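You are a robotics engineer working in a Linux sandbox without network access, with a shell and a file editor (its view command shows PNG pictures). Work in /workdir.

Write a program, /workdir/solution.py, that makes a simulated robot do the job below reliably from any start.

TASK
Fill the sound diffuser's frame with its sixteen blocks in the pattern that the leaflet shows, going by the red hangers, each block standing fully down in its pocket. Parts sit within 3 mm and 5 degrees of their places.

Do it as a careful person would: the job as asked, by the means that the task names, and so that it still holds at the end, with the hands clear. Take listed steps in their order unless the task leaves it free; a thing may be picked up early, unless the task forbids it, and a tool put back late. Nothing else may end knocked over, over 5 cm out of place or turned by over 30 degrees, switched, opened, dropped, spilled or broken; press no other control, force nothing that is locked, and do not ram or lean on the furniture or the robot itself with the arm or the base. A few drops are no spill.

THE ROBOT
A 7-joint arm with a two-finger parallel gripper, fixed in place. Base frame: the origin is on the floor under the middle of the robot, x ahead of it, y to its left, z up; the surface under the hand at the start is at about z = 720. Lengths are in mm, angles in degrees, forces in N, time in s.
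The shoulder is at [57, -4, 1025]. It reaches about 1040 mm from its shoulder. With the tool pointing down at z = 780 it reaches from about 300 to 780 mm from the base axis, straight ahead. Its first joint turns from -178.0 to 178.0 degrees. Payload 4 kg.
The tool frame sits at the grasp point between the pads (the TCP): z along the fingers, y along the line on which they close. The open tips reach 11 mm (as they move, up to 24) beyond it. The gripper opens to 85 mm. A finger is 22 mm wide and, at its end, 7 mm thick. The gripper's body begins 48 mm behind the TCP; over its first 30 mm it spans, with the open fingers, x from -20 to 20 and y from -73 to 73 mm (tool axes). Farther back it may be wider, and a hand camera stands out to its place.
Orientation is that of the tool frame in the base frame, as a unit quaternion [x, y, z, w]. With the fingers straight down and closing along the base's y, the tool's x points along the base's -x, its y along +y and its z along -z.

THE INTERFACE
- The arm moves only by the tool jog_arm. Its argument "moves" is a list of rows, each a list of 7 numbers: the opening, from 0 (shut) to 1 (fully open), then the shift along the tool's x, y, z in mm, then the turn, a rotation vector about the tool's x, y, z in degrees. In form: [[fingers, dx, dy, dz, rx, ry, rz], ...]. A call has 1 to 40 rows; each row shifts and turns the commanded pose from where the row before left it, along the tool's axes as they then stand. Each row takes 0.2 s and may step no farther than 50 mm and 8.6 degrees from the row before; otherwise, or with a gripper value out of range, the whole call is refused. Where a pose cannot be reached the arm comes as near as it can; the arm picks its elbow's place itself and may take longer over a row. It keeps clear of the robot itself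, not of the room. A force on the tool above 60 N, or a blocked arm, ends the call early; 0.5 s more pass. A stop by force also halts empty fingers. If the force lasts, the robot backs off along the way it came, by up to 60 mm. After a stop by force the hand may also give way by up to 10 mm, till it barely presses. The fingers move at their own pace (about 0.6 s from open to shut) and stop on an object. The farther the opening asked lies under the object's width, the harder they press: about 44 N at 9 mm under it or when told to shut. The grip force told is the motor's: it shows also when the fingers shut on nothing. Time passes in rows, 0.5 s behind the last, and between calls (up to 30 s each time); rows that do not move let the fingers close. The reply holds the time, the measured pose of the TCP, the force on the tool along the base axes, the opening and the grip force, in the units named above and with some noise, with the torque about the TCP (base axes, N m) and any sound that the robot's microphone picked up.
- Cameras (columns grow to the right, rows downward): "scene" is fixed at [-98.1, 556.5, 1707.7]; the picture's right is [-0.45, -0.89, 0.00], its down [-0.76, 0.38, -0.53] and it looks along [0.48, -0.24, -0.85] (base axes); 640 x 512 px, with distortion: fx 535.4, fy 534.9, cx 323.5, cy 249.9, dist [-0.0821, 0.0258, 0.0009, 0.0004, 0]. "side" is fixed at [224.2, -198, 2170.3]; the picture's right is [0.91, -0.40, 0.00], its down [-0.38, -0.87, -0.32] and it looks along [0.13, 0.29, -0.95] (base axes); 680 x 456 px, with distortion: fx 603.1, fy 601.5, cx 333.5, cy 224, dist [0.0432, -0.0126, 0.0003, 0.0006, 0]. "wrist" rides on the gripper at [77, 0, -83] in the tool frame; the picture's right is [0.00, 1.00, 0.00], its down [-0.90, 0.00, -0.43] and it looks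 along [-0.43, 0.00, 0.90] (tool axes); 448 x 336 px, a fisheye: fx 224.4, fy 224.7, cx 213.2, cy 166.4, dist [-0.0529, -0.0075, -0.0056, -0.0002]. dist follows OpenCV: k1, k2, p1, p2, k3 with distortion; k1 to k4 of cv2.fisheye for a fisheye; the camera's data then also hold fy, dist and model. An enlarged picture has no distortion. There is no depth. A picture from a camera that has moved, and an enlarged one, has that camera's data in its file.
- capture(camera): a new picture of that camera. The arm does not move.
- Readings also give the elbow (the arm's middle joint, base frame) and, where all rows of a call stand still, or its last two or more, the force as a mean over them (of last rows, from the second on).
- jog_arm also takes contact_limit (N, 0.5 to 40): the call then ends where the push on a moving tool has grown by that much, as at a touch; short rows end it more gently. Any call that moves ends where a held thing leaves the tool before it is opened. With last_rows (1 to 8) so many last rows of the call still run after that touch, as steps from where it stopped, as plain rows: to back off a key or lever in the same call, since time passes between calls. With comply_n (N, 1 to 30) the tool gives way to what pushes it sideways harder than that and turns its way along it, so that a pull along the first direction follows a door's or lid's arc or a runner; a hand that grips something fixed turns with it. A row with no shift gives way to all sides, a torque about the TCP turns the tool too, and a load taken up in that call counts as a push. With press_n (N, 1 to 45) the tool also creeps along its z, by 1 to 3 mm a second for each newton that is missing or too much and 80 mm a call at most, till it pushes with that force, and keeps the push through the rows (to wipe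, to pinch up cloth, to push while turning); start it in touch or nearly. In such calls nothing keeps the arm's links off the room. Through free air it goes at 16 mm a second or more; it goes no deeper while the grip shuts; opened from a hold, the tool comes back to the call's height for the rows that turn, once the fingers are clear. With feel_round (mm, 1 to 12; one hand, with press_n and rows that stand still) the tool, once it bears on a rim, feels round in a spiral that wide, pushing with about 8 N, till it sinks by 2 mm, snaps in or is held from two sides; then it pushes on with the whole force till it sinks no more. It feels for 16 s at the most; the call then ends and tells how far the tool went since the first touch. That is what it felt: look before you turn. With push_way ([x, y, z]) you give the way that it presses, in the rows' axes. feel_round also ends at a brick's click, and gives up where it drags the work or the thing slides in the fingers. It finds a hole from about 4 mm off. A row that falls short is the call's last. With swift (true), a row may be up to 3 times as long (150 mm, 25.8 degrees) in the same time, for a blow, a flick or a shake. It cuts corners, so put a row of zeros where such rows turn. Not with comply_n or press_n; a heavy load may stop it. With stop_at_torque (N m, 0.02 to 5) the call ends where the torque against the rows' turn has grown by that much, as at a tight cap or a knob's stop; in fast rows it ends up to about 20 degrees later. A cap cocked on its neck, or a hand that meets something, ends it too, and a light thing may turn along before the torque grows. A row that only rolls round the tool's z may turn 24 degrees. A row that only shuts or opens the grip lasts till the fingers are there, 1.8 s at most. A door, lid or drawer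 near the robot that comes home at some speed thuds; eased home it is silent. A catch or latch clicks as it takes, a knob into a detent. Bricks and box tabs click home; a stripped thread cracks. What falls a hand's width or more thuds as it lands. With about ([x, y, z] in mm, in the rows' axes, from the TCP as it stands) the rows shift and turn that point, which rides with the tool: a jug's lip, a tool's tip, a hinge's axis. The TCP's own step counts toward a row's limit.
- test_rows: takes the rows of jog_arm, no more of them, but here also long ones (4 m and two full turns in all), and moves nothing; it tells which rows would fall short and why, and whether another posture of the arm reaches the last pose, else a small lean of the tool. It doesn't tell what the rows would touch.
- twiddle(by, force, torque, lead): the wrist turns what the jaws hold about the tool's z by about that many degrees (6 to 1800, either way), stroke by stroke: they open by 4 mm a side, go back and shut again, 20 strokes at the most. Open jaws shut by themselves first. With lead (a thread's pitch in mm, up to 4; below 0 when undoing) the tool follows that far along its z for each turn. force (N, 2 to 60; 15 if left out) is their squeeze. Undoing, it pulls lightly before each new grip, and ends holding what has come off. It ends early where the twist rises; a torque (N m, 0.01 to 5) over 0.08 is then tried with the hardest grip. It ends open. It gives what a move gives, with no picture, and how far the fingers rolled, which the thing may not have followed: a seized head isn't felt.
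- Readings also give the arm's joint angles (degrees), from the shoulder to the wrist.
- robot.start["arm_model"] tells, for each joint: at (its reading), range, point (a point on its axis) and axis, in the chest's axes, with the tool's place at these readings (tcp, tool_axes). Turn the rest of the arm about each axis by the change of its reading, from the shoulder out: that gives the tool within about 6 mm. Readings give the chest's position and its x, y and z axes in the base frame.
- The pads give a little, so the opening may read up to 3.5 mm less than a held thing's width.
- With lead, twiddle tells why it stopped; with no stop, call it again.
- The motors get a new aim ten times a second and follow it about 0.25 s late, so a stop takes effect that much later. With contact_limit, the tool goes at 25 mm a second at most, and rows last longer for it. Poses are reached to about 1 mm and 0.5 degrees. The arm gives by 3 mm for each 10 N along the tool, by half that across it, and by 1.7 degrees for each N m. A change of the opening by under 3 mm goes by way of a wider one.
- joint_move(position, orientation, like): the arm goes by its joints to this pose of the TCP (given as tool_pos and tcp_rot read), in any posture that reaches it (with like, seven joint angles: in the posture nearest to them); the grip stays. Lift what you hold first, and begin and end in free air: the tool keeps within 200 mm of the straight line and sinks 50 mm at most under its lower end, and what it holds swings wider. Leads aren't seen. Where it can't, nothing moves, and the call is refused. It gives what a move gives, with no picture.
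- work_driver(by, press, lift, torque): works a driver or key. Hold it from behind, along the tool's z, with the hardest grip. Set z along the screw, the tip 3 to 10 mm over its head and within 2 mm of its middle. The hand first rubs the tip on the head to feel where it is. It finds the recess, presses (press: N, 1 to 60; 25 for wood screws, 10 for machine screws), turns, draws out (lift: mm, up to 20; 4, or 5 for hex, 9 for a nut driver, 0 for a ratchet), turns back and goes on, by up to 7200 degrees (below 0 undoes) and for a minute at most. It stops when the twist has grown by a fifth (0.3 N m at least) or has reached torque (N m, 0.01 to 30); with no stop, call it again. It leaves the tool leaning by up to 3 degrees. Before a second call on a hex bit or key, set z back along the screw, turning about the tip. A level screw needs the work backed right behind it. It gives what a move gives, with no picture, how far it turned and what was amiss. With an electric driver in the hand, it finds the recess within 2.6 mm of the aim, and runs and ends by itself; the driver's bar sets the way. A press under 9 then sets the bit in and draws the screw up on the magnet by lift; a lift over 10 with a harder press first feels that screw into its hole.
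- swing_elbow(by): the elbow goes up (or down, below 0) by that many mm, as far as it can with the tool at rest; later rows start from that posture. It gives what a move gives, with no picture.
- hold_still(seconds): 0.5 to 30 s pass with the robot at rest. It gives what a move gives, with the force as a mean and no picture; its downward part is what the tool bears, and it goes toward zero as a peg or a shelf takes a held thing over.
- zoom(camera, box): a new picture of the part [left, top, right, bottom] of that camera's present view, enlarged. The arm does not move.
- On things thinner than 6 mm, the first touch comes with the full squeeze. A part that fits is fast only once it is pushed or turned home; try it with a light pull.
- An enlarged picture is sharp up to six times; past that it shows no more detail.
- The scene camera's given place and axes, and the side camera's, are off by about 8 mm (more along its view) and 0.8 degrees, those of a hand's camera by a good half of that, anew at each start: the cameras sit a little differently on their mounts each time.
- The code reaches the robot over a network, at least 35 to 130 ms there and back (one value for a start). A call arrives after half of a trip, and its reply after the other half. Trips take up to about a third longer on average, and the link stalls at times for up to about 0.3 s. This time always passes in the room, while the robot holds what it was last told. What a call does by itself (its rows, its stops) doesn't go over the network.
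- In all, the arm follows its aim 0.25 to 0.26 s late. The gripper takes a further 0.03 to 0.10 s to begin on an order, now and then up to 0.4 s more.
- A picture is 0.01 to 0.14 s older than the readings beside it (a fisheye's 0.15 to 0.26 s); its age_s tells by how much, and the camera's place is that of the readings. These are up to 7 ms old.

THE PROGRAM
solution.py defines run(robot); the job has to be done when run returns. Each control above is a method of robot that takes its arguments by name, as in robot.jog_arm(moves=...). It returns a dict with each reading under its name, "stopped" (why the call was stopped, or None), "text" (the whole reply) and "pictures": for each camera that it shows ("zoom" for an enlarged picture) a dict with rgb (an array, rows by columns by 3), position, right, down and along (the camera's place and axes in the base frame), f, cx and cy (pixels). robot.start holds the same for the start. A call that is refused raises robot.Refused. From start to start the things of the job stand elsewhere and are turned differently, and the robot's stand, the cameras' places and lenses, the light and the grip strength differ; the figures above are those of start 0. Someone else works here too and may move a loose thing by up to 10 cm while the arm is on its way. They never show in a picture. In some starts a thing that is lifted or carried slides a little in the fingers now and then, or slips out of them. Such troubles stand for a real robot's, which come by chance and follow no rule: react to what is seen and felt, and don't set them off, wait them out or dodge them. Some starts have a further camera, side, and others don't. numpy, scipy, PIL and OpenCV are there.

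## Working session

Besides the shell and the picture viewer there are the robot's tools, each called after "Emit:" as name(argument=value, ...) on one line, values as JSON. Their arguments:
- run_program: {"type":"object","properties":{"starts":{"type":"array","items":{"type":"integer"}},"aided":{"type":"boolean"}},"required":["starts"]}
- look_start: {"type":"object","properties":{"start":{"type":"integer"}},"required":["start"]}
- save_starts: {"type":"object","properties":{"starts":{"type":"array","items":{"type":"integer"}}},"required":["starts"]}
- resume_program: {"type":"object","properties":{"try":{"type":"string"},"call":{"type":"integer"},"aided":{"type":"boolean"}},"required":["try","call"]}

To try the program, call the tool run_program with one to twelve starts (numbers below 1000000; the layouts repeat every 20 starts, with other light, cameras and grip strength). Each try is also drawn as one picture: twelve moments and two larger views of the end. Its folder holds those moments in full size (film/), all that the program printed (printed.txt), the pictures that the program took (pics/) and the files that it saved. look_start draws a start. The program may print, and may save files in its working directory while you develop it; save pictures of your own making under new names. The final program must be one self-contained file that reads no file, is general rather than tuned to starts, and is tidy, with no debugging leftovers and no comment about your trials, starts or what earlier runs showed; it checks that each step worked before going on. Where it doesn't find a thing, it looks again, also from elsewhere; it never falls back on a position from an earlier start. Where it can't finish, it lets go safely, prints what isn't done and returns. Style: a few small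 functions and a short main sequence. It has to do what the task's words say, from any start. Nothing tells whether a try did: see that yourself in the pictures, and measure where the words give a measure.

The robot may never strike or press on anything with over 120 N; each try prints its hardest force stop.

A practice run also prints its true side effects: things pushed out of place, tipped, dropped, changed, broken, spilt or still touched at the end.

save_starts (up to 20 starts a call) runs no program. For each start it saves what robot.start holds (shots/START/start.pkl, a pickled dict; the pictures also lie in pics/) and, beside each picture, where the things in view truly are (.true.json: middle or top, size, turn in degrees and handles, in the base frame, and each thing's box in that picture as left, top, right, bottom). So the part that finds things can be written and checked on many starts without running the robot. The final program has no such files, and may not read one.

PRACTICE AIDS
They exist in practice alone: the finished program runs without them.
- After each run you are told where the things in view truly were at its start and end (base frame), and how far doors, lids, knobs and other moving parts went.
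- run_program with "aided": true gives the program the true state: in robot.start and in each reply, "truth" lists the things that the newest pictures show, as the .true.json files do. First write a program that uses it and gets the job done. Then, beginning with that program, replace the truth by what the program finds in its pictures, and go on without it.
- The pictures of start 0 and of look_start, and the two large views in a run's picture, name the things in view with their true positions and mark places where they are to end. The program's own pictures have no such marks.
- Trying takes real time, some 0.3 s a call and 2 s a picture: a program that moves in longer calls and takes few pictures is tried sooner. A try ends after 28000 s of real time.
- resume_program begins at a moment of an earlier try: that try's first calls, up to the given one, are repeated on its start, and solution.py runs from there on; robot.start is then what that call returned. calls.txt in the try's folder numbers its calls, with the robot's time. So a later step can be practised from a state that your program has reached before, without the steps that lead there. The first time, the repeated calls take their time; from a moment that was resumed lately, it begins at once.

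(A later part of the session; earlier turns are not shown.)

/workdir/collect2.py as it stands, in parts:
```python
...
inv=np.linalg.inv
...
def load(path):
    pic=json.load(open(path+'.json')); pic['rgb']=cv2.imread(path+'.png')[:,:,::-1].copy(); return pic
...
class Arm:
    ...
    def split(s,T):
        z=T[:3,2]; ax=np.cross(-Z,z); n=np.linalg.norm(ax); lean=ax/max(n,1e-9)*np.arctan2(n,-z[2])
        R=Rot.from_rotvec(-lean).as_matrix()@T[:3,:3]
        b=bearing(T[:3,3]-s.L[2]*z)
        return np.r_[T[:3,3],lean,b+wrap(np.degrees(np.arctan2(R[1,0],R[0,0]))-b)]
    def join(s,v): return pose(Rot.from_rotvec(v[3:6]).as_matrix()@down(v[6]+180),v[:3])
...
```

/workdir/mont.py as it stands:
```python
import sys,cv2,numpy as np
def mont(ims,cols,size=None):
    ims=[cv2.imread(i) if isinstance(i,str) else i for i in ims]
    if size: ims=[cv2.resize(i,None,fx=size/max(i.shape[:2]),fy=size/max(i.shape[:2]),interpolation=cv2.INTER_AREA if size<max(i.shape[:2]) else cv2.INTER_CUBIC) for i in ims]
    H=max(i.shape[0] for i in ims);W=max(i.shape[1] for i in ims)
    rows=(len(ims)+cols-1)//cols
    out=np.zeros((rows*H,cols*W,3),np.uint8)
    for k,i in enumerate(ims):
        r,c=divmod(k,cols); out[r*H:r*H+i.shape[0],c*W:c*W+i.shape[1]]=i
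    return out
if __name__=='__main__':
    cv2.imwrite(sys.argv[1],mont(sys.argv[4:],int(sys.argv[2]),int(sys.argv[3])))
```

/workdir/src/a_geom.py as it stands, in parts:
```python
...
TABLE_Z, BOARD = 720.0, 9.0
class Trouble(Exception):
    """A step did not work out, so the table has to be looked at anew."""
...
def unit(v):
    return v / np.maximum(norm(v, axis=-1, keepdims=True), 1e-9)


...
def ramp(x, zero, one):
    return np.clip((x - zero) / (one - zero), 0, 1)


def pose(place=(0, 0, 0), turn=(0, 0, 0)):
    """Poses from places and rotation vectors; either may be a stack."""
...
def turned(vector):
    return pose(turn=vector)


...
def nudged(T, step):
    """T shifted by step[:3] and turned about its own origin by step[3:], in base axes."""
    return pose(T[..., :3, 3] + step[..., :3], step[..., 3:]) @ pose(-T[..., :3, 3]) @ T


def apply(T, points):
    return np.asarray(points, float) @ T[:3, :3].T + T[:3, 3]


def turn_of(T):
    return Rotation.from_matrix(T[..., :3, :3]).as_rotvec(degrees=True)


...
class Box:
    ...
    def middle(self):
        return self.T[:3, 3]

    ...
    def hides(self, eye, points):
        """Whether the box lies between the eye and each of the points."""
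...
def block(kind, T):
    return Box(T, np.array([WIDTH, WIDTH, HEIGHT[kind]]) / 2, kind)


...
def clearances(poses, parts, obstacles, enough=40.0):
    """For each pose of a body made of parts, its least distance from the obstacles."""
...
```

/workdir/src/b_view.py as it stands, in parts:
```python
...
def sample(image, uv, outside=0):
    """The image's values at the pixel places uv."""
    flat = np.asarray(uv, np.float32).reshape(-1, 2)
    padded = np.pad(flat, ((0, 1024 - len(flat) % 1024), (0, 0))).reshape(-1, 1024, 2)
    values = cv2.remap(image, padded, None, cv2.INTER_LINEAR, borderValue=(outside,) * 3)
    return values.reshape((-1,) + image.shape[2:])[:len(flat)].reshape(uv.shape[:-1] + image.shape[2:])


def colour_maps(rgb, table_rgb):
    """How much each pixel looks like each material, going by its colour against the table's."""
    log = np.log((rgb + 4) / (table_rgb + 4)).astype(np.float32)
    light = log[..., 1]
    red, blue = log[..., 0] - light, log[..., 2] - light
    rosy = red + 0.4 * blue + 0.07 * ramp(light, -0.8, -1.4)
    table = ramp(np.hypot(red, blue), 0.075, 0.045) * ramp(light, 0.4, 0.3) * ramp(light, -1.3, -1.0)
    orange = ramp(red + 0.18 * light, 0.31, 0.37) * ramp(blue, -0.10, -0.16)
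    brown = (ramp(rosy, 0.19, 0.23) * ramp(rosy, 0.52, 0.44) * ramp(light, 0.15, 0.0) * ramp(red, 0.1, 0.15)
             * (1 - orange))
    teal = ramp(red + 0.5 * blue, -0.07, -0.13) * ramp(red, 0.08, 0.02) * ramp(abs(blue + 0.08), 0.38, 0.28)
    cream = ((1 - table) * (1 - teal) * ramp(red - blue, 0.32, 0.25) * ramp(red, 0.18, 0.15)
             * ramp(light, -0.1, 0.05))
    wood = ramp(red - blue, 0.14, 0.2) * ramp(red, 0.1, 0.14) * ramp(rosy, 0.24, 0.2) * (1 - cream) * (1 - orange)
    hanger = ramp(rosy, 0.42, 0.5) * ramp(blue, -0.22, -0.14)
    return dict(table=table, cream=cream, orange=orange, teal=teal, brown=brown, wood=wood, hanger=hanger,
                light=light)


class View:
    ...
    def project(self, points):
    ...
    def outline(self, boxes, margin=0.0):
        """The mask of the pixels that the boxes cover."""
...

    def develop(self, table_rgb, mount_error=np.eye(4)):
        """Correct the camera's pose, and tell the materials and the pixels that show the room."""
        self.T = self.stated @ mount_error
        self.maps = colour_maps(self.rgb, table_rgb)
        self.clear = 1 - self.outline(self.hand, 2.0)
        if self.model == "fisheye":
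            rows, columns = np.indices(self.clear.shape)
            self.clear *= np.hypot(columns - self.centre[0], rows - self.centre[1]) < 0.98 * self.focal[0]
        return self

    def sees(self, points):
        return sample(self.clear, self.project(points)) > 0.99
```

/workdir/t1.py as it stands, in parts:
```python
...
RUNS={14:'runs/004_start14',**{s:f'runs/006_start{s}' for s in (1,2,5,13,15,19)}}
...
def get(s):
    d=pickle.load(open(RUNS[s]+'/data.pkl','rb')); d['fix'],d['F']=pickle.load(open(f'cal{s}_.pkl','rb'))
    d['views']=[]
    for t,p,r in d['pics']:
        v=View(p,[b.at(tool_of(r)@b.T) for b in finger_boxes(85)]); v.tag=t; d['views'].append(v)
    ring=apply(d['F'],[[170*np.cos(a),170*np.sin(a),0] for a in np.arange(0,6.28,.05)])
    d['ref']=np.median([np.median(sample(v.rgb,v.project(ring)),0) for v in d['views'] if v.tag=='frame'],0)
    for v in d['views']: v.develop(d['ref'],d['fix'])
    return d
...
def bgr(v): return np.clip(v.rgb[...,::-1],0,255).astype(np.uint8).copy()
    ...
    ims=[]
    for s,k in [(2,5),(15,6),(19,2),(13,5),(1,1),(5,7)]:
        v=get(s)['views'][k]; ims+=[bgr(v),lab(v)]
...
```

View /workdir/pics/m.png

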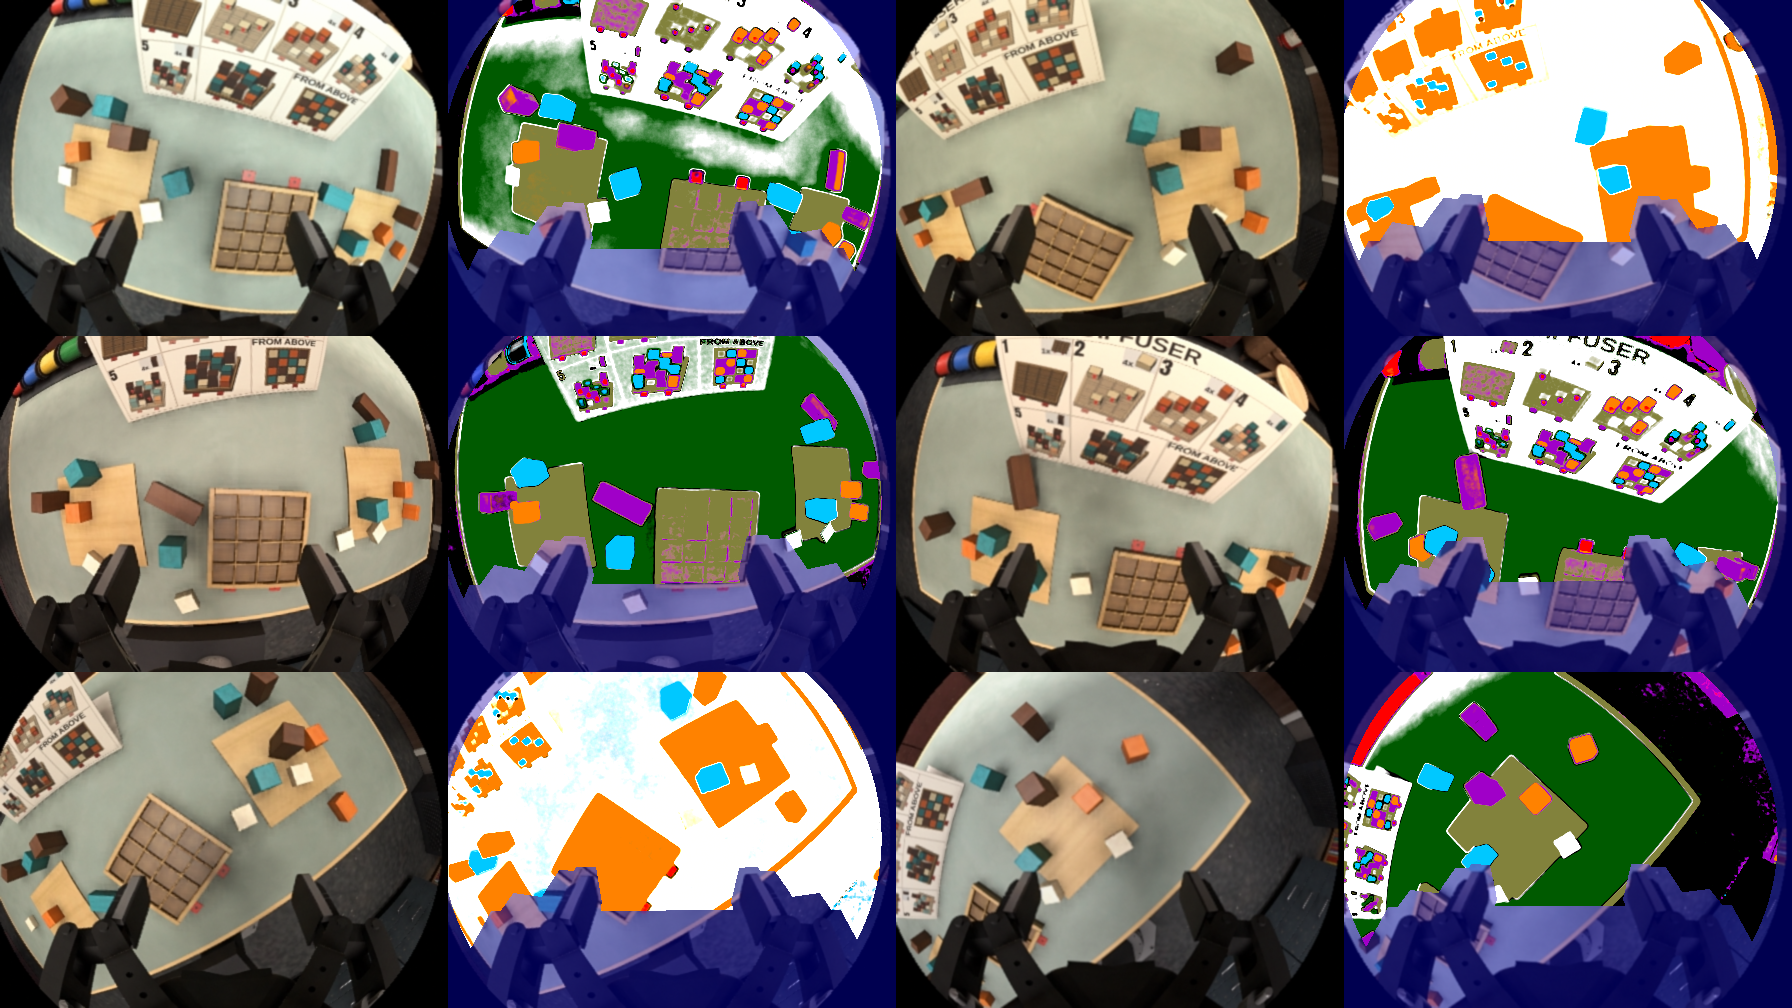

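```bash
cd /workdir/src; python3 - <<'EOF'
s=open('b_view.py').read()
a=s.index('def colour_maps'); b=s.index('    rosy =')
s=s[:a]+'''def tints(rgb):
    """The logarithms of red and of blue against green, and of green itself."""
    log = np.log(rgb + 4)
    return log[..., 0] - log[..., 1], log[..., 2] - log[..., 1], log[..., 1]


def smoothed(image, width):
    small = cv2.resize(image, None, fx=0.25, fy=0.25, interpolation=cv2.INTER_AREA)
    return cv2.resize(cv2.GaussianBlur(small, (0, 0), width / 4), image.shape[::-1])


def table_tint(views):
    """The commonest tint of the bright pixels where the table is expected."""
    points = grid((350, 850), (-350, 350), 8, TABLE_Z)
    red, blue, light = tints(np.vstack([sample(v.rgb, v.project(points)) for v in views]))
    tint = np.column_stack([red, blue])[(light > np.percentile(light, 90) - 0.7) & (red < 0.15)]
    tries = tint[::len(tint) // 200 + 1]
    near = norm(tint - tries[:, None], axis=-1) < 0.03
    return tint[near[near.sum(1).argmax()]].mean(0).astype(np.float32)


def colour_maps(rgb, tint):
    """How much each pixel looks like each material, going by its colour against the table's."""
    red, blue, light = tints(rgb)
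    red, blue = red - tint[0], blue - tint[1]
    plain = (np.hypot(red, blue) < 0.04) & (light > np.percentile(light, 80) - 0.9)
    level = np.median(light[plain]) if plain.sum() > 300 else np.percentile(light, 70)
    plain = (plain & (abs(light - level) < 0.5)).astype(np.float32)
    light = light - level - smoothed(plain * (light - level), 20) / (smoothed(plain, 20) + 0.03)
'''+s[b:]
s=s.replace('ramp(light, 0.4, 0.3) * ramp(light, -1.3, -1.0)','ramp(light, 0.28, 0.18) * ramp(light, -1.3, -1.0)')
s=s.replace('def develop(self, table_rgb,','def develop(self, tint,').replace('colour_maps(self.rgb, table_rgb)','colour_maps(self.rgb, tint)')
open('b_view.py','w').write(s)
s=open('a_geom.py').read()
s=s.replace('''def turn_of(T):''','''def grid(xs, ys, step, z):
    """Points on a level plane, as a flat list."""
    x, y = np.meshgrid(np.arange(xs[0], xs[1] + 1e-6, step), np.arange(ys[0], ys[1] + 1e-6, step))
    return np.column_stack([x.ravel(), y.ravel(), np.full(x.size, float(z))])


def turn_of(T):''')
open('a_geom.py','w').write(s)
s=open('../t1.py').read()
a=s.index("    ring=");b=s.index("    for v in d['views']: v.develop")
s=s[:a]+"    d['ref']=table_tint([v for v in d['views'] if v.tag=='survey'])\n"+s[b:]
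s=s.replace("[(2,5),(15,6),(19,2),(13,5),(1,1),(5,7)]","[(2,5),(15,6),(19,2),(15,12),(1,1),(5,13),(2,13),(14,12)]")
open('../t1.py','w').write(s)
EOF
cd ..; python3 t1.py
```

```text
(no output)
```

View /workdir/pics/m.png

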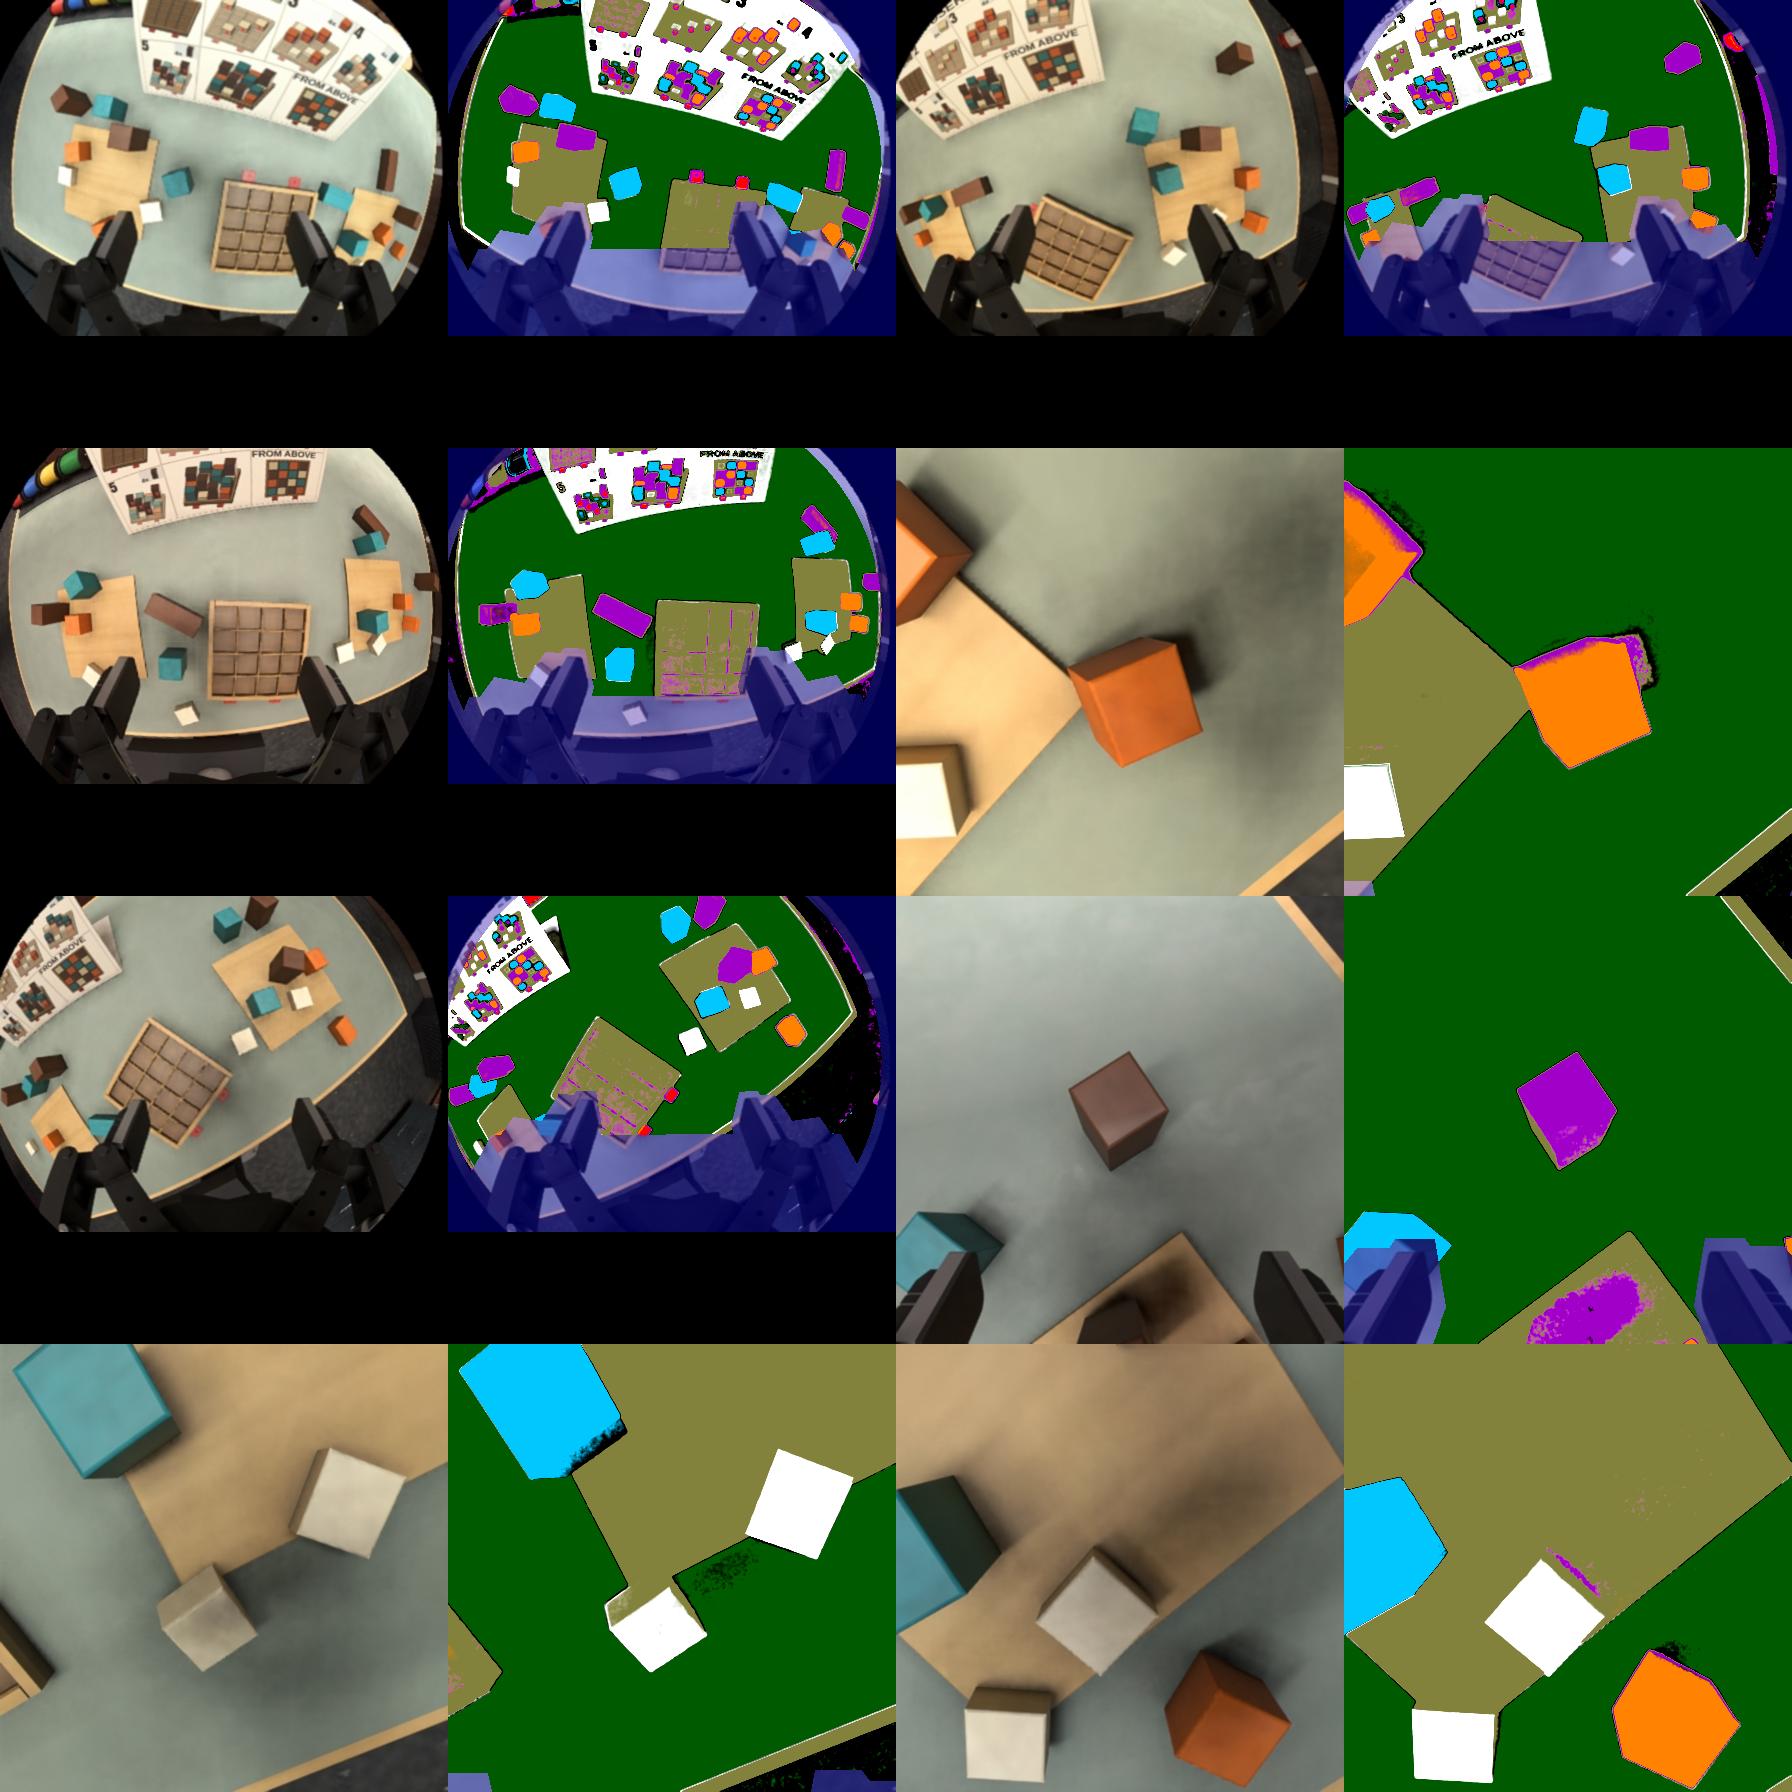

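```bash
cd /workdir/src; cat > d_fit.py <<'EOF'
# ---------------------------------------------------------------- fitting boxes to pictures

def evidence(view, kind):
    """For each pixel, how far it speaks for (1) or against (-1) a thing of this kind."""
    maps = view.maps
    if kind == "frame":
        light = maps["light"]
        lined = ramp(cv2.blur(abs(light - cv2.GaussianBlur(light, (0, 0), 2.5)), (13, 13)), 0.02, 0.06)
        score = (maps["wood"] + maps["brown"]) * (1.3 * lined - 0.3) - maps["table"]
    elif kind == "leaflet":
        score = maps["cream"] - maps["table"]
    else:
        others = sum(maps[other] for other in HEIGHT if other != kind)
        score = maps[kind] - maps["table"] - maps["wood"] * ramp(maps["light"], -0.6, -0.15) - 0.25 * others
    return score * view.clear


def face_patches(half, count=5):
    """Middles, normal axes and areas of patches that tile three faces of a box."""
    steps = (np.arange(count) + 0.5) / count * 2 - 1
    face = np.array([(1.0, a, b) for a in steps for b in steps])
    axes = np.repeat([0, 1, 2], len(face))
    return np.vstack([np.roll(face, k, 1) for k in range(3)]) * half, axes, 4 * half.prod() / half[axes] / len(face)


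def coverage(views, images, poses, half, count=5):
    """For each pose of a box, the sum of the images over its silhouettes."""
    patches, axes, areas = face_patches(half, count)
    R, place, total = poses[:, :3, :3], poses[:, None, :3, 3], 0
    for view, image in zip(views, images):
        eye = (view.eye - place) @ R
        way = abs(eye) - patches
        size = areas * np.maximum(way[:, np.arange(len(axes)), axes], 0) / np.einsum("npi,npi->np", way, way) ** 1.5
        points = (patches * np.sign(eye)) @ R.transpose(0, 2, 1) + place
        total = total + np.sum(size * sample(image, view.project(points)), axis=1)
    return total


def climb(score, poses, spread, rounds=12, keep=12, brood=10):
    """The best pose that a shrinking random search finds, starting from the given ones."""
    random = np.random.default_rng(len(poses))
    for shrink in np.geomspace(1, 0.08, rounds):
        best = poses[np.argsort(-score(poses))[:keep]]
        steps = random.normal(size=(keep * brood, 6)) * spread * shrink
        poses = np.concatenate([best, nudged(np.repeat(best, brood, 0), steps)])
    return poses[score(poses).argmax()]


def visible_edges(box, eye, spacing):
    """Points on the edges that face the eye, with their directions, outward normals and outline flags."""
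    eye, bevel, rows = apply(inv(box.T), eye), BEVEL * (box.kind in HEIGHT), []
    for k, s, t in itertools.product(range(3), (-1, 1), (-1, 1)):
        along, a, b = np.roll(np.eye(3), -k, 0) * [[1], [s], [t]]
        facing = [eye @ n > box.half @ abs(n) for n in (a, b)]
        count = int(2 * (box.half[k] - 2) / spacing) + 1
        if any(facing) and count > 1:
            core = (a + b) * (box.half - bevel) + np.linspace(-1, 1, count)[:, None] * along * (box.half[k] - 3)
            normal = unit(np.cross(along, core[0] - eye))
            normal *= np.sign(normal @ (a + b) + 1e-9)
            points = core + bevel * (unit(a + b) if all(facing) else normal)
            rows.append(np.hstack([apply(box.T, points), np.tile(
                [*box.T[:3, :3] @ along, *box.T[:3, :3] @ normal, not all(facing)], (count, 1))]))
    return np.vstack(rows) if rows else np.zeros((0, 10))


def match_edges(view, boxes, others, reach, guide=None):
    """Look up to reach mm to either side of the boxes' visible edges for their lines in the picture.

    With a guide image, only outlines where the guide falls off outwards count. Returns the points, the
    normals of the planes through the eye that they were seen in (in pixels per mm), and which were found.
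    """
    rows = []
    for box in boxes:
        edges = visible_edges(box, view.eye, 4.0)
        shown = view.sees(edges[:, :3]) & ((edges[:, 9] > 0) | (guide is None))
        for other in itertools.chain(boxes, others):
            if other is not box:
                shown &= ~other.hides(view.eye, edges[:, :3] + 0.2 * unit(view.eye - edges[:, :3]))
        rows.append(edges[shown])
    edges = np.vstack(rows)
    points, along, normal = edges[:, :3], edges[:, 3:6], edges[:, 6:9]
    if not len(points):
        return points, normal, np.zeros(0, bool)
    scale = norm(view.project(points + normal) - view.project(points), axis=1)
    reach = max(reach, 2.0 / np.median(scale))
    offsets = np.linspace(-reach, reach, 2 * min(int(reach * np.median(scale) * 2), 50) + 1)
    across = points[:, None] + offsets[:, None] * normal[:, None]
    profile = np.mean([sample(view.rgb if guide is None else guide, view.project(across + slide * along[:, None]))
                       for slide in (-1.2, 0, 1.2)], axis=0)
    step = offsets[1] - offsets[0]
    slope = np.gradient(profile, axis=1) / (step * scale.reshape((-1,) + (1,) * (profile.ndim - 1)))
    if guide is None:
        slope = norm(slope, axis=2) / (profile.mean((1, 2))[:, None] + 30) * 2
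    else:
        slope = -slope
    peaks = (slope[:, 1:-1] >= slope[:, :-2]) & (slope[:, 1:-1] > slope[:, 2:]) & (slope[:, 1:-1] > 0.06)
    best = (peaks * np.sqrt(abs(slope[:, 1:-1])) * np.exp(-(offsets[1:-1] / reach) ** 2)).argmax(1) + 1
    low, mid, high = (slope[np.arange(len(best)), best + k] for k in (-1, 0, 1))
    shift = offsets[best] + step * np.clip(0.5 * (low - high) / np.minimum(low - 2 * mid + high, -1e-6), -1, 1)
    planes = unit(np.cross(along, points + shift[:, None] * normal - view.eye))
    return points, planes * scale[:, None], peaks.any(1)


def robust_step(misses, sigma, width):
    """The step that makes the misses small; sigma tells how large each of its numbers may be expected to be."""
    def residuals(x):
        return np.concatenate([misses(x * sigma), x])
    return least_squares(residuals, np.zeros(len(sigma)), loss="cauchy", f_scale=width, max_nfev=12).x * sigma


def align(views, parts, T, sigma, reaches, others=(), guides=None):
    """Move a rigid group of parts from pose T till its edges lie on those in the pictures.

    sigma bounds the shifts along and turns about the group's axes. Returns the pose, the share of the
    visible edge points that agree with it, and their number.
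    """
    support, count = 0.0, 0
    for reach in reaches:
        boxes = [part.at(T @ part.T) for part in parts]
        matches = [match_edges(view, boxes, others, reach, guide)
                   for view, guide in zip(views, guides or [None] * len(views))]
        found = [(apply(inv(T), np.tile(view.eye, (ok.sum(), 1))), apply(inv(T), points[ok]), planes[ok] @ T[:3, :3])
                 for view, (points, planes, ok) in zip(views, matches)]
        eyes, points, planes = (np.vstack(column) for column in zip(*found))
        count = sum(len(ok) for _, _, ok in matches)
        if len(points) < 8:
            return T, 0.0, count

        def misses(step):
            return np.sum((apply(pose(step[:3], step[3:]), points) - eyes) * planes, axis=1)

        scale = norm(planes, axis=1)
        step = robust_step(misses, np.asarray(sigma, float), max(0.5, reach * np.median(scale) / 4))
        T = T @ pose(step[:3], step[3:])
        support = np.sum(abs(misses(step)) < np.maximum(0.8, 0.6 * scale)) / count
    return T, support, count


EOF
cat > e_find.py <<'EOF'
# ---------------------------------------------------------------- finding the things

LEVEL = np.array([1, 1, 0, 0, 0, 1.0])
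RIM = Box(pose((0, 0, FRAME_HALF[2])), FRAME_HALF * [1, 1, 0.001])
HANGERS = [Box(pose((x, -109, 2 - FRAME_HALF[2])), np.array([13.0, 11, 2])) for x in (-49, 49)]


def bare_table(views):
    """The points of a 10 mm grid at which bare table is seen."""
    points = grid((-200, 1300), (-1100, 1100), 10, TABLE_Z)
    votes = sum(sample(view.maps["table"] * view.clear, view.project(points)) for view in views)
    bare = cv2.morphologyEx((votes > 0.9).astype(np.uint8).reshape(221, 151), cv2.MORPH_OPEN, np.ones((3, 3)))
    _, labels, stats, _ = cv2.connectedComponentsWithStats(bare)
    if len(stats) < 2:
        raise Trouble("the table is not in view")
    return points[labels.ravel() == 1 + stats[1:, cv2.CC_STAT_AREA].argmax()]


def table_box(bare):
    (x, y), (width, depth), angle = cv2.minAreaRect(bare[:, :2].astype(np.float32))
    return Box(pose((x, y, TABLE_Z - 1), Z * angle), np.array([width / 2 + 10, depth / 2 + 10, 1]))


def scatter(table, step, z, yaws, lean=np.eye(4)):
    """Level poses all over the table."""
    places = apply(table.T, grid((-table.half[0], table.half[0]), (-table.half[1], table.half[1]), step, 0))
    places[:, 2] = z
    return pose(places[:, None], np.outer(yaws, Z)).reshape(-1, 4, 4) @ lean


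def find_leaflet(views, table):
    images, lean = [evidence(view, "leaflet") for view in views], turned(X * LEAFLET_LEAN)
    z = TABLE_Z + LEAFLET_HALF[1] * np.sin(np.radians(LEAFLET_LEAN))
    poses = scatter(table, 70, z, np.arange(-170, 0, 20), lean)
    T = climb(lambda P: coverage(views, images, P, LEAFLET_HALF, 9), poses, 30 * LEVEL * [1, 1, 1, 1, 1, 0.3])
    T, support, _ = align(views, [Box(np.eye(4), LEAFLET_HALF)], T, [20, 5, 20, 1, 3, 3], (15, 8, 4), guides=images)
    if support < 0.15:
        raise Trouble("the leaflet is not found")
    return Box(T, LEAFLET_HALF, "leaflet")


def leaflet_stand(leaflet):
    """The foot and the prop behind the leaflet."""
    upright = leaflet.T @ pose((0, -LEAFLET_HALF[1], 0), -X * LEAFLET_LEAN)
    return Box(upright @ pose((0, 120, 25)), np.array([LEAFLET_HALF[0], 90, 25]))


def without(views, images, boxes, table, margin):
    """The images, with nothing speaking for a thing in the boxes' outlines or off the table."""
    return [np.minimum(image, view.outline([table]) * (1 - view.outline(boxes, margin)))
            for view, image in zip(views, images)]


def find_frame(views, table, leaflet):
    """The frame's pose, up to quarter turns."""
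    images = []
    for view in views:
        filled = sum(view.maps[kind] for kind in ("cream", "orange", "teal"))
        images.append(evidence(view, "frame") + 0.6 * filled * view.clear)
    images = without(views, images, [leaflet, leaflet_stand(leaflet)], table, 5)
    poses = scatter(table, 40, TABLE_Z + FRAME_HALF[2], (0, 30, 60))
    return Box(climb(lambda P: coverage(views, images, P, FRAME_HALF, 9), poses, 15 * LEVEL * [1, 1, 1, 1, 1, 0.6]),
               FRAME_HALF, "frame")


def calibrate(views, frame, tint):
    """The hand camera's error on its mount, and the frame, from pictures of the frame from several sides."""
    error, sigma = np.eye(4), np.array([10, 10, 10, 1, 1, 1, 20, 20, 0.5, 0.001, 0.001, 10])
    for view in views:
        view.develop(tint)
    for reach in (25, 14, 7, 4, 2.5, 1.5, 1.5):
        boxes, found, count = [frame if reach > 5 else RIM.at(frame.T @ RIM.T)], [], 0
        for view in views:
            guide = cv2.GaussianBlur(1 - view.maps["table"], (0, 0), 1) if reach > 5 else None
            points, planes, ok = match_edges(view, boxes, (), reach, guide)
            found.append((inv(view.T) @ frame.T, apply(inv(frame.T), points[ok]), planes[ok] @ view.T[:3, :3]))
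            count += len(ok)

        def misses(step):
            back, on = inv(pose(step[:3], step[3:6])), pose(step[6:9], step[9:])
            return np.concatenate([np.sum(apply(back @ T @ on, points) * planes, 1) for T, points, planes in found])

        step = robust_step(misses, sigma, max(0.5, reach / 4))
        error, frame = error @ pose(step[:3], step[3:6]), frame.at(frame.T @ pose(step[6:9], step[9:]))
        for view in views:
            view.T = view.stated @ error
    if np.sum(abs(misses(step)) < 0.8) < 0.7 * max(count, 400):
        raise Trouble("the pictures of the frame do not agree")
    return error, frame


def turn_to_hangers(views, frame):
    """The frame turned so that its hangers lie on its -y side."""
    poses = frame.T @ turned(np.outer([0, 90, 180, 270], Z))
    images = [view.maps["hanger"] * view.clear for view in views]
    red = sum(coverage(views, images, poses @ hanger.T, hanger.half) for hanger in HANGERS)
    if red.max() <= 3 * np.sort(red)[-2] + 5e-4:
        raise Trouble("the hangers are not seen")
    return frame.at(poses[red.argmax()])


def lifted(poses, half):
    """The poses raised as far as needed to bring a box out of the table."""
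    lowest = poses[:, 2, 3] - abs(poses[:, 2, :3]) @ half
    return pose(np.outer(np.maximum(TABLE_Z - lowest, 0), Z)) @ poses


def fit_block(views, images, kind, seed, known):
    """The block that best explains what is seen round the seed, and how well it does."""
    half, random = block(kind, None).half, np.random.default_rng(0)
    shown = [k for k, view in enumerate(views) if view.sees(seed[None])[0]]
    shown.sort(key=lambda k: norm(views[k].eye - seed))
    views, images = [views[k] for k in shown[:6]], [images[k] for k in shown[:6]]
    if len(views) < 2:
        return None, 0.0
    fits = []
    for lean in (np.zeros(3), 90 * X) + ((None,) if seed[2] > TABLE_Z + 45 else ()):
        turns = turned(np.outer(random.uniform(0, 180, 240), Z))
        turns = turns @ turned(random.normal(size=(240, 3)) * [40, 40, 0] if lean is None else lean)
        places = seed + random.normal(size=(240, 3)) * 12
        places[:120, 2] = 0
        T = climb(lambda P: coverage(views, images, lifted(P, half), half), lifted(pose(places) @ turns, half),
                  np.array([6, 6, 5, 8, 8, 10.0]))
        T = lifted(T[None], half)
        fits.append((coverage(views, images, T, half)[0], T[0]))
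    score, T = max(fits, key=lambda fit: fit[0])
    share = score / coverage(views, [view.clear for view in views], T[None], half)[0]
    T, support, _ = align(views, [block(kind, np.eye(4))], T, [3, 3, 3, 5, 5, 5], (4, 3, 2), known)
    return block(kind, T), min(share, 0.6) + support


def find_blocks(views, table, fixed, known):
    """The blocks on the table besides the known ones; fixed are the leaflet and its stand."""
    places = apply(table.T, grid((-table.half[0], table.half[0]), (-table.half[1], table.half[1]), 12, 0))
    places = (places + np.outer([18, 31, 42, 58, 75, 95, 120, 145], Z)[:, None]).reshape(-1, 3)
    pixels = [view.project(places) for view in views]
    weights = [(450 / norm(places - view.eye, axis=1)) ** 2 for view in views]
    total = sum(w * sample(view.clear, uv) for view, uv, w in zip(views, pixels, weights)) + 0.7
    found = []
    for kind in ("teal", "orange", "brown", "cream"):
        plain, tried = [evidence(view, kind) for view in views], np.zeros(len(places), bool)
        for _ in range(10):
            same = [b for b in known + found if b.kind == kind]
            if len(same) >= 4:
                break
            images = without(views, plain, fixed + same, table, 2)
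            votes = sum(w * sample(cv2.GaussianBlur(image, (0, 0), 2), uv)
                        for image, uv, w in zip(images, pixels, weights)) / total * ~tried
            if votes.max() < 0.2:
                break
            seed = places[votes.argmax()]
            tried |= norm((places - seed) * [1, 1, 0.5], axis=1) < 25
            box, quality = fit_block(views, images, kind, seed, known + found)
            if quality > 0.8 and clearances(box.T[None], [box.at(np.eye(4))], known + found)[0] > -8:
                found.append(box)
            if DEBUG: print(kind, seed.round(), votes.max().round(2), box and box.middle.round(), np.round(quality, 2), box in found)
    return found


EOF
cd ..; cat > t2.py <<'EOF'
from t1 import *
import t1,time
t1.DEBUG=len(sys.argv)>1
def draw(v,boxes,im=None,k=1):
    im=cv2.resize(bgr(v),None,fx=k,fy=k,interpolation=cv2.INTER_CUBIC) if im is None else im
    for b in boxes:
        e=visible_edges(b,v.eye,2.)
        for u in (v.project(e[:,:3])+.5)*k-.5:
            if abs(u).max()<3000: cv2.circle(im,(int(round(u[0])),int(round(u[1]))),0,(0,255,255) if b.kind!='cream' else (0,0,255),-1)
    return im
NAME=dict(low='cream',short='orange',medium='teal',tall='brown')
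def compare(blocks,truth):
    out=[]
    for t in truth:
        k=NAME.get(t['name'].split()[0])
        if k:
            c=[b for b in blocks if b.kind==k]
            b=min(c,key=lambda b:norm(b.middle-t['centre'])); tilt=np.degrees(np.arccos(abs(b.T[2,2])))
            dy=(np.degrees(np.arctan2(b.T[1,0],b.T[0,0]))-t['yaw']+45)%90-45 if t['tilt']<45 else 0
            out.append('%s%.1f/%d/%d'%(k[0],norm(b.middle-t['centre']),round(tilt-t['tilt']),round(dy)))
    return ' '.join(out)
if __name__=='__main__':
  ims=[]
  for s in ([int(a) for a in sys.argv[1:]] or RUNS):
    d=get(s); t0=time.time()
    sv=[v.develop(d['ref']) for v in d['views'] if v.tag=='survey']
    table=table_box(bare_table(sv)); leaf=find_leaflet(sv,table); t1_=time.time(); fr=find_frame(sv,table,leaf); t2=time.time()
    print(s,'frame coarse err',(fr.middle-d['F'][:3,3]).round(1),end=' ')
    fv=[v for v in d['views'] if v.tag=='frame']
    err,fr=calibrate(fv,fr,d['ref']); fr=turn_to_hangers(fv,fr); t3=time.time()
    print('fine',(fr.middle-d['F'][:3,3]).round(1),turn_of(inv(d['F'])@fr.T).round(2),'mount',(inv(d['fix'])@err)[:3,3].round(1),turn_of(inv(d['fix'])@err).round(2))
    for v in d['views']: v.develop(d['ref'],err)
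    leaf=find_leaflet(sv,table)
    bl=find_blocks(sv,table,[leaf,leaflet_stand(leaf)],[]); print(len(bl),compare(bl,d['truth']),np.diff([t0,t1_,t2,t3,time.time()]).round(1))
    pickle.dump((err,fr,leaf,table,bl),open(f'world{s}.pkl','wb'))
    ims+=[draw(sv[k],bl+[fr,leaf,table],k=2) for k in (5,)]
  cv2.imwrite('pics/m.png',mont(ims[:4],2))
EOF
python3 t2.py
```

```text
14 frame coarse err [ 0.2 10.1 16.5] fine [-0.   0.  16.1] [-0.    0.   -0.05] mount [ 0.2  0.1 -0.2] [-0.   -0.04  0.02]
16 c2.5/2/2 t2.6/1/-2 o2.2/1/2 b3.6/-2/0 b5.3/0/0 o3.2/6/6 t7.1/0/1 c3.2/8/2 o2.1/1/0 b3.8/0/6 c5.8/15/2 t2.1/-3/0 t3.2/2/0 c7.5/10/1 b3.8/1/-1 [2.4 1.4 0.3 8.9]
1 frame coarse err [-1.6 -1.8 16.2] fine [-0.  -0.  15.9] [ 0.    0.   -0.02] mount [-0.6 -0.3 -0. ] [-0.05  0.08  0.06]
16 c4.9/2/1 t2.8/1/-1 o5.6/-1/0 b5.4/1/1 b4.4/1/-1 o5.2/3/1 t5.6/3/1 c2.9/7/0 o6.5/55/-4 b2.7/0/2 c6.0/-13/1 t3.0/-1/0 t2.0/1/2 c6.8/49/-2 b3.5/2/1 [1.8 1.2 0.5 9. ]
2 frame coarse err [ 7.2  2.  15.9] fine [-0.   0.  15.9] [-0.    0.   -0.13] mount [ 0.2 -0.5 -0.1] [-0.07 -0.06  0.11]
16 c5.3/2/0 t2.3/0/9 o3.9/1/0 b3.5/1/-1 b3.7/-1/0 o2.9/1/0 t8.8/-6/0 c3.2/0/-2 o4.5/2/0 b3.9/0/1 c5.2/61/-1 t2.4/2/-5 t4.7/1/1 c6.4/65/1 b5.6/2/3 [1.6 1.4 0.4 9.6]
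5 frame coarse err [ 4.1 -0.2 16.7] fine [-0.  -0.  15.9] [-0.    0.   -0.02] mount [ 0.  -0.2 -0. ] [-0.02 -0.    0.  ]
16 c3.8/13/2 t2.3/0/1 o1.8/1/1 b2.1/1/0 b2.3/1/0 o2.0/1/1 t3.0/1/0 c5.4/59/3 o2.7/1/-1 b3.1/1/-1 c3.6/-1/0 t3.2/1/0 t3.4/1/0 c3.2/1/0 b4.4/1/0 [1.4 1.3 0.3 8. ]
13 frame coarse err [-8.1  9.2 16.9] fine [-0.  0. 16.] [-0.    0.   -0.24] mount [ 0.1 -0.1 -0.2] [-0.03 -0.08  0.22]
14 c3.7/2/1 t3.2/0/2 o4.2/1/-3 b42.0/82/0 b50.5/82/-3 o2.4/2/1 t2.6/0/0 c118.4/2/0 o3.4/1/-1 b2.8/-3/0 c2.8/6/1 t3.7/1/6 t3.6/1/1 c2.6/6/3 b5.0/2/1 [1.5 1.3 0.3 9.5]
15 frame coarse err [ 9.8 11.1 17. ] fine [-0.  0. 16.] [-0.  -0.  -0.1] mount [ 0.1  0.2 -0.1] [ 0.02 -0.04  0.08]
16 c4.2/6/0 t4.5/1/1 o2.2/-2/0 b4.2/1/0 b3.6/1/3 o3.5/2/0 t2.6/2/-1 c3.9/5/0 o1.8/1/2 b3.5/-1/0 c2.1/1/2 t1.8/1/0 t4.7/1/0 c3.7/1/1 b4.8/1/0 [1.4 1.1 0.4 8.9]Traceback (most recent call last):
  File "/workdir/t2.py", line 27, in <module>
    table=table_box(bare_table(sv)); leaf=find_leaflet(sv,table); t1_=time.time(); fr=find_frame(sv,table,leaf); t2=time.time()
                                          ~~~~~~~~~~~~^^^^^^^^^^
  File "<string>", line 459, in find_leaflet
t1.Trouble: the leaflet is not found
```

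```bash
cd /workdir; cat > t3.py <<'EOF'
from t2 import *
ims=[]
d=get(13); err,fr,leaf,table,bl=pickle.load(open('world13.pkl','rb'))
for t in d['truth'][1:]:
    b=min(bl,key=lambda b:norm(b.middle-t['centre'])); print(b.kind,(b.middle-t['centre']).round(1))
sv=[v for v in d['views'] if v.tag=='survey']
ims+=[draw(sv[k],bl+[fr,leaf,table],k=2) for k in (0,6,3)]
d=get(19); sv=[v for v in d['views'] if v.tag=='survey']; table=table_box(bare_table(sv))
images, lean = [evidence(view, "leaflet") for view in sv], turned(X * LEAFLET_LEAN)
z = TABLE_Z + LEAFLET_HALF[1] * np.sin(np.radians(LEAFLET_LEAN))
poses = scatter(table, 70, z, np.arange(-170, 0, 20), lean)
T = climb(lambda P: coverage(sv, images, P, LEAFLET_HALF, 9), poses, 30 * LEVEL * [1, 1, 1, 1, 1, 0.3])
ims.append(draw(sv[5],[Box(T,LEAFLET_HALF),table],k=2))
cv2.imwrite('pics/m.png',mont(ims[:4],2))
EOF
python3 t3.py
```

```text
cream [ 0.3  0.8 -3.6]
teal [ 0.1  1.  -3.1]
orange [ 1.9  1.7 -3.3]
brown [ 0.2 32.8 26.2]
brown [  0.2 -43.2  26.2]
orange [ 0.7 -0.1 -2.3]
teal [-0.5  1.5 -2. ]
orange [-21.1 -76.3   8.7]
orange [ 2.8  2.  -0.3]
brown [ 2.2 -0.7  1.7]
cream [ 1.4  1.5 -1.8]
teal [ 2.9  1.9 -1.1]
teal [ 3.3  1.4 -0.4]
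cream [2.  1.2 1.2]
brown [4.4 2.3 0.5]
```

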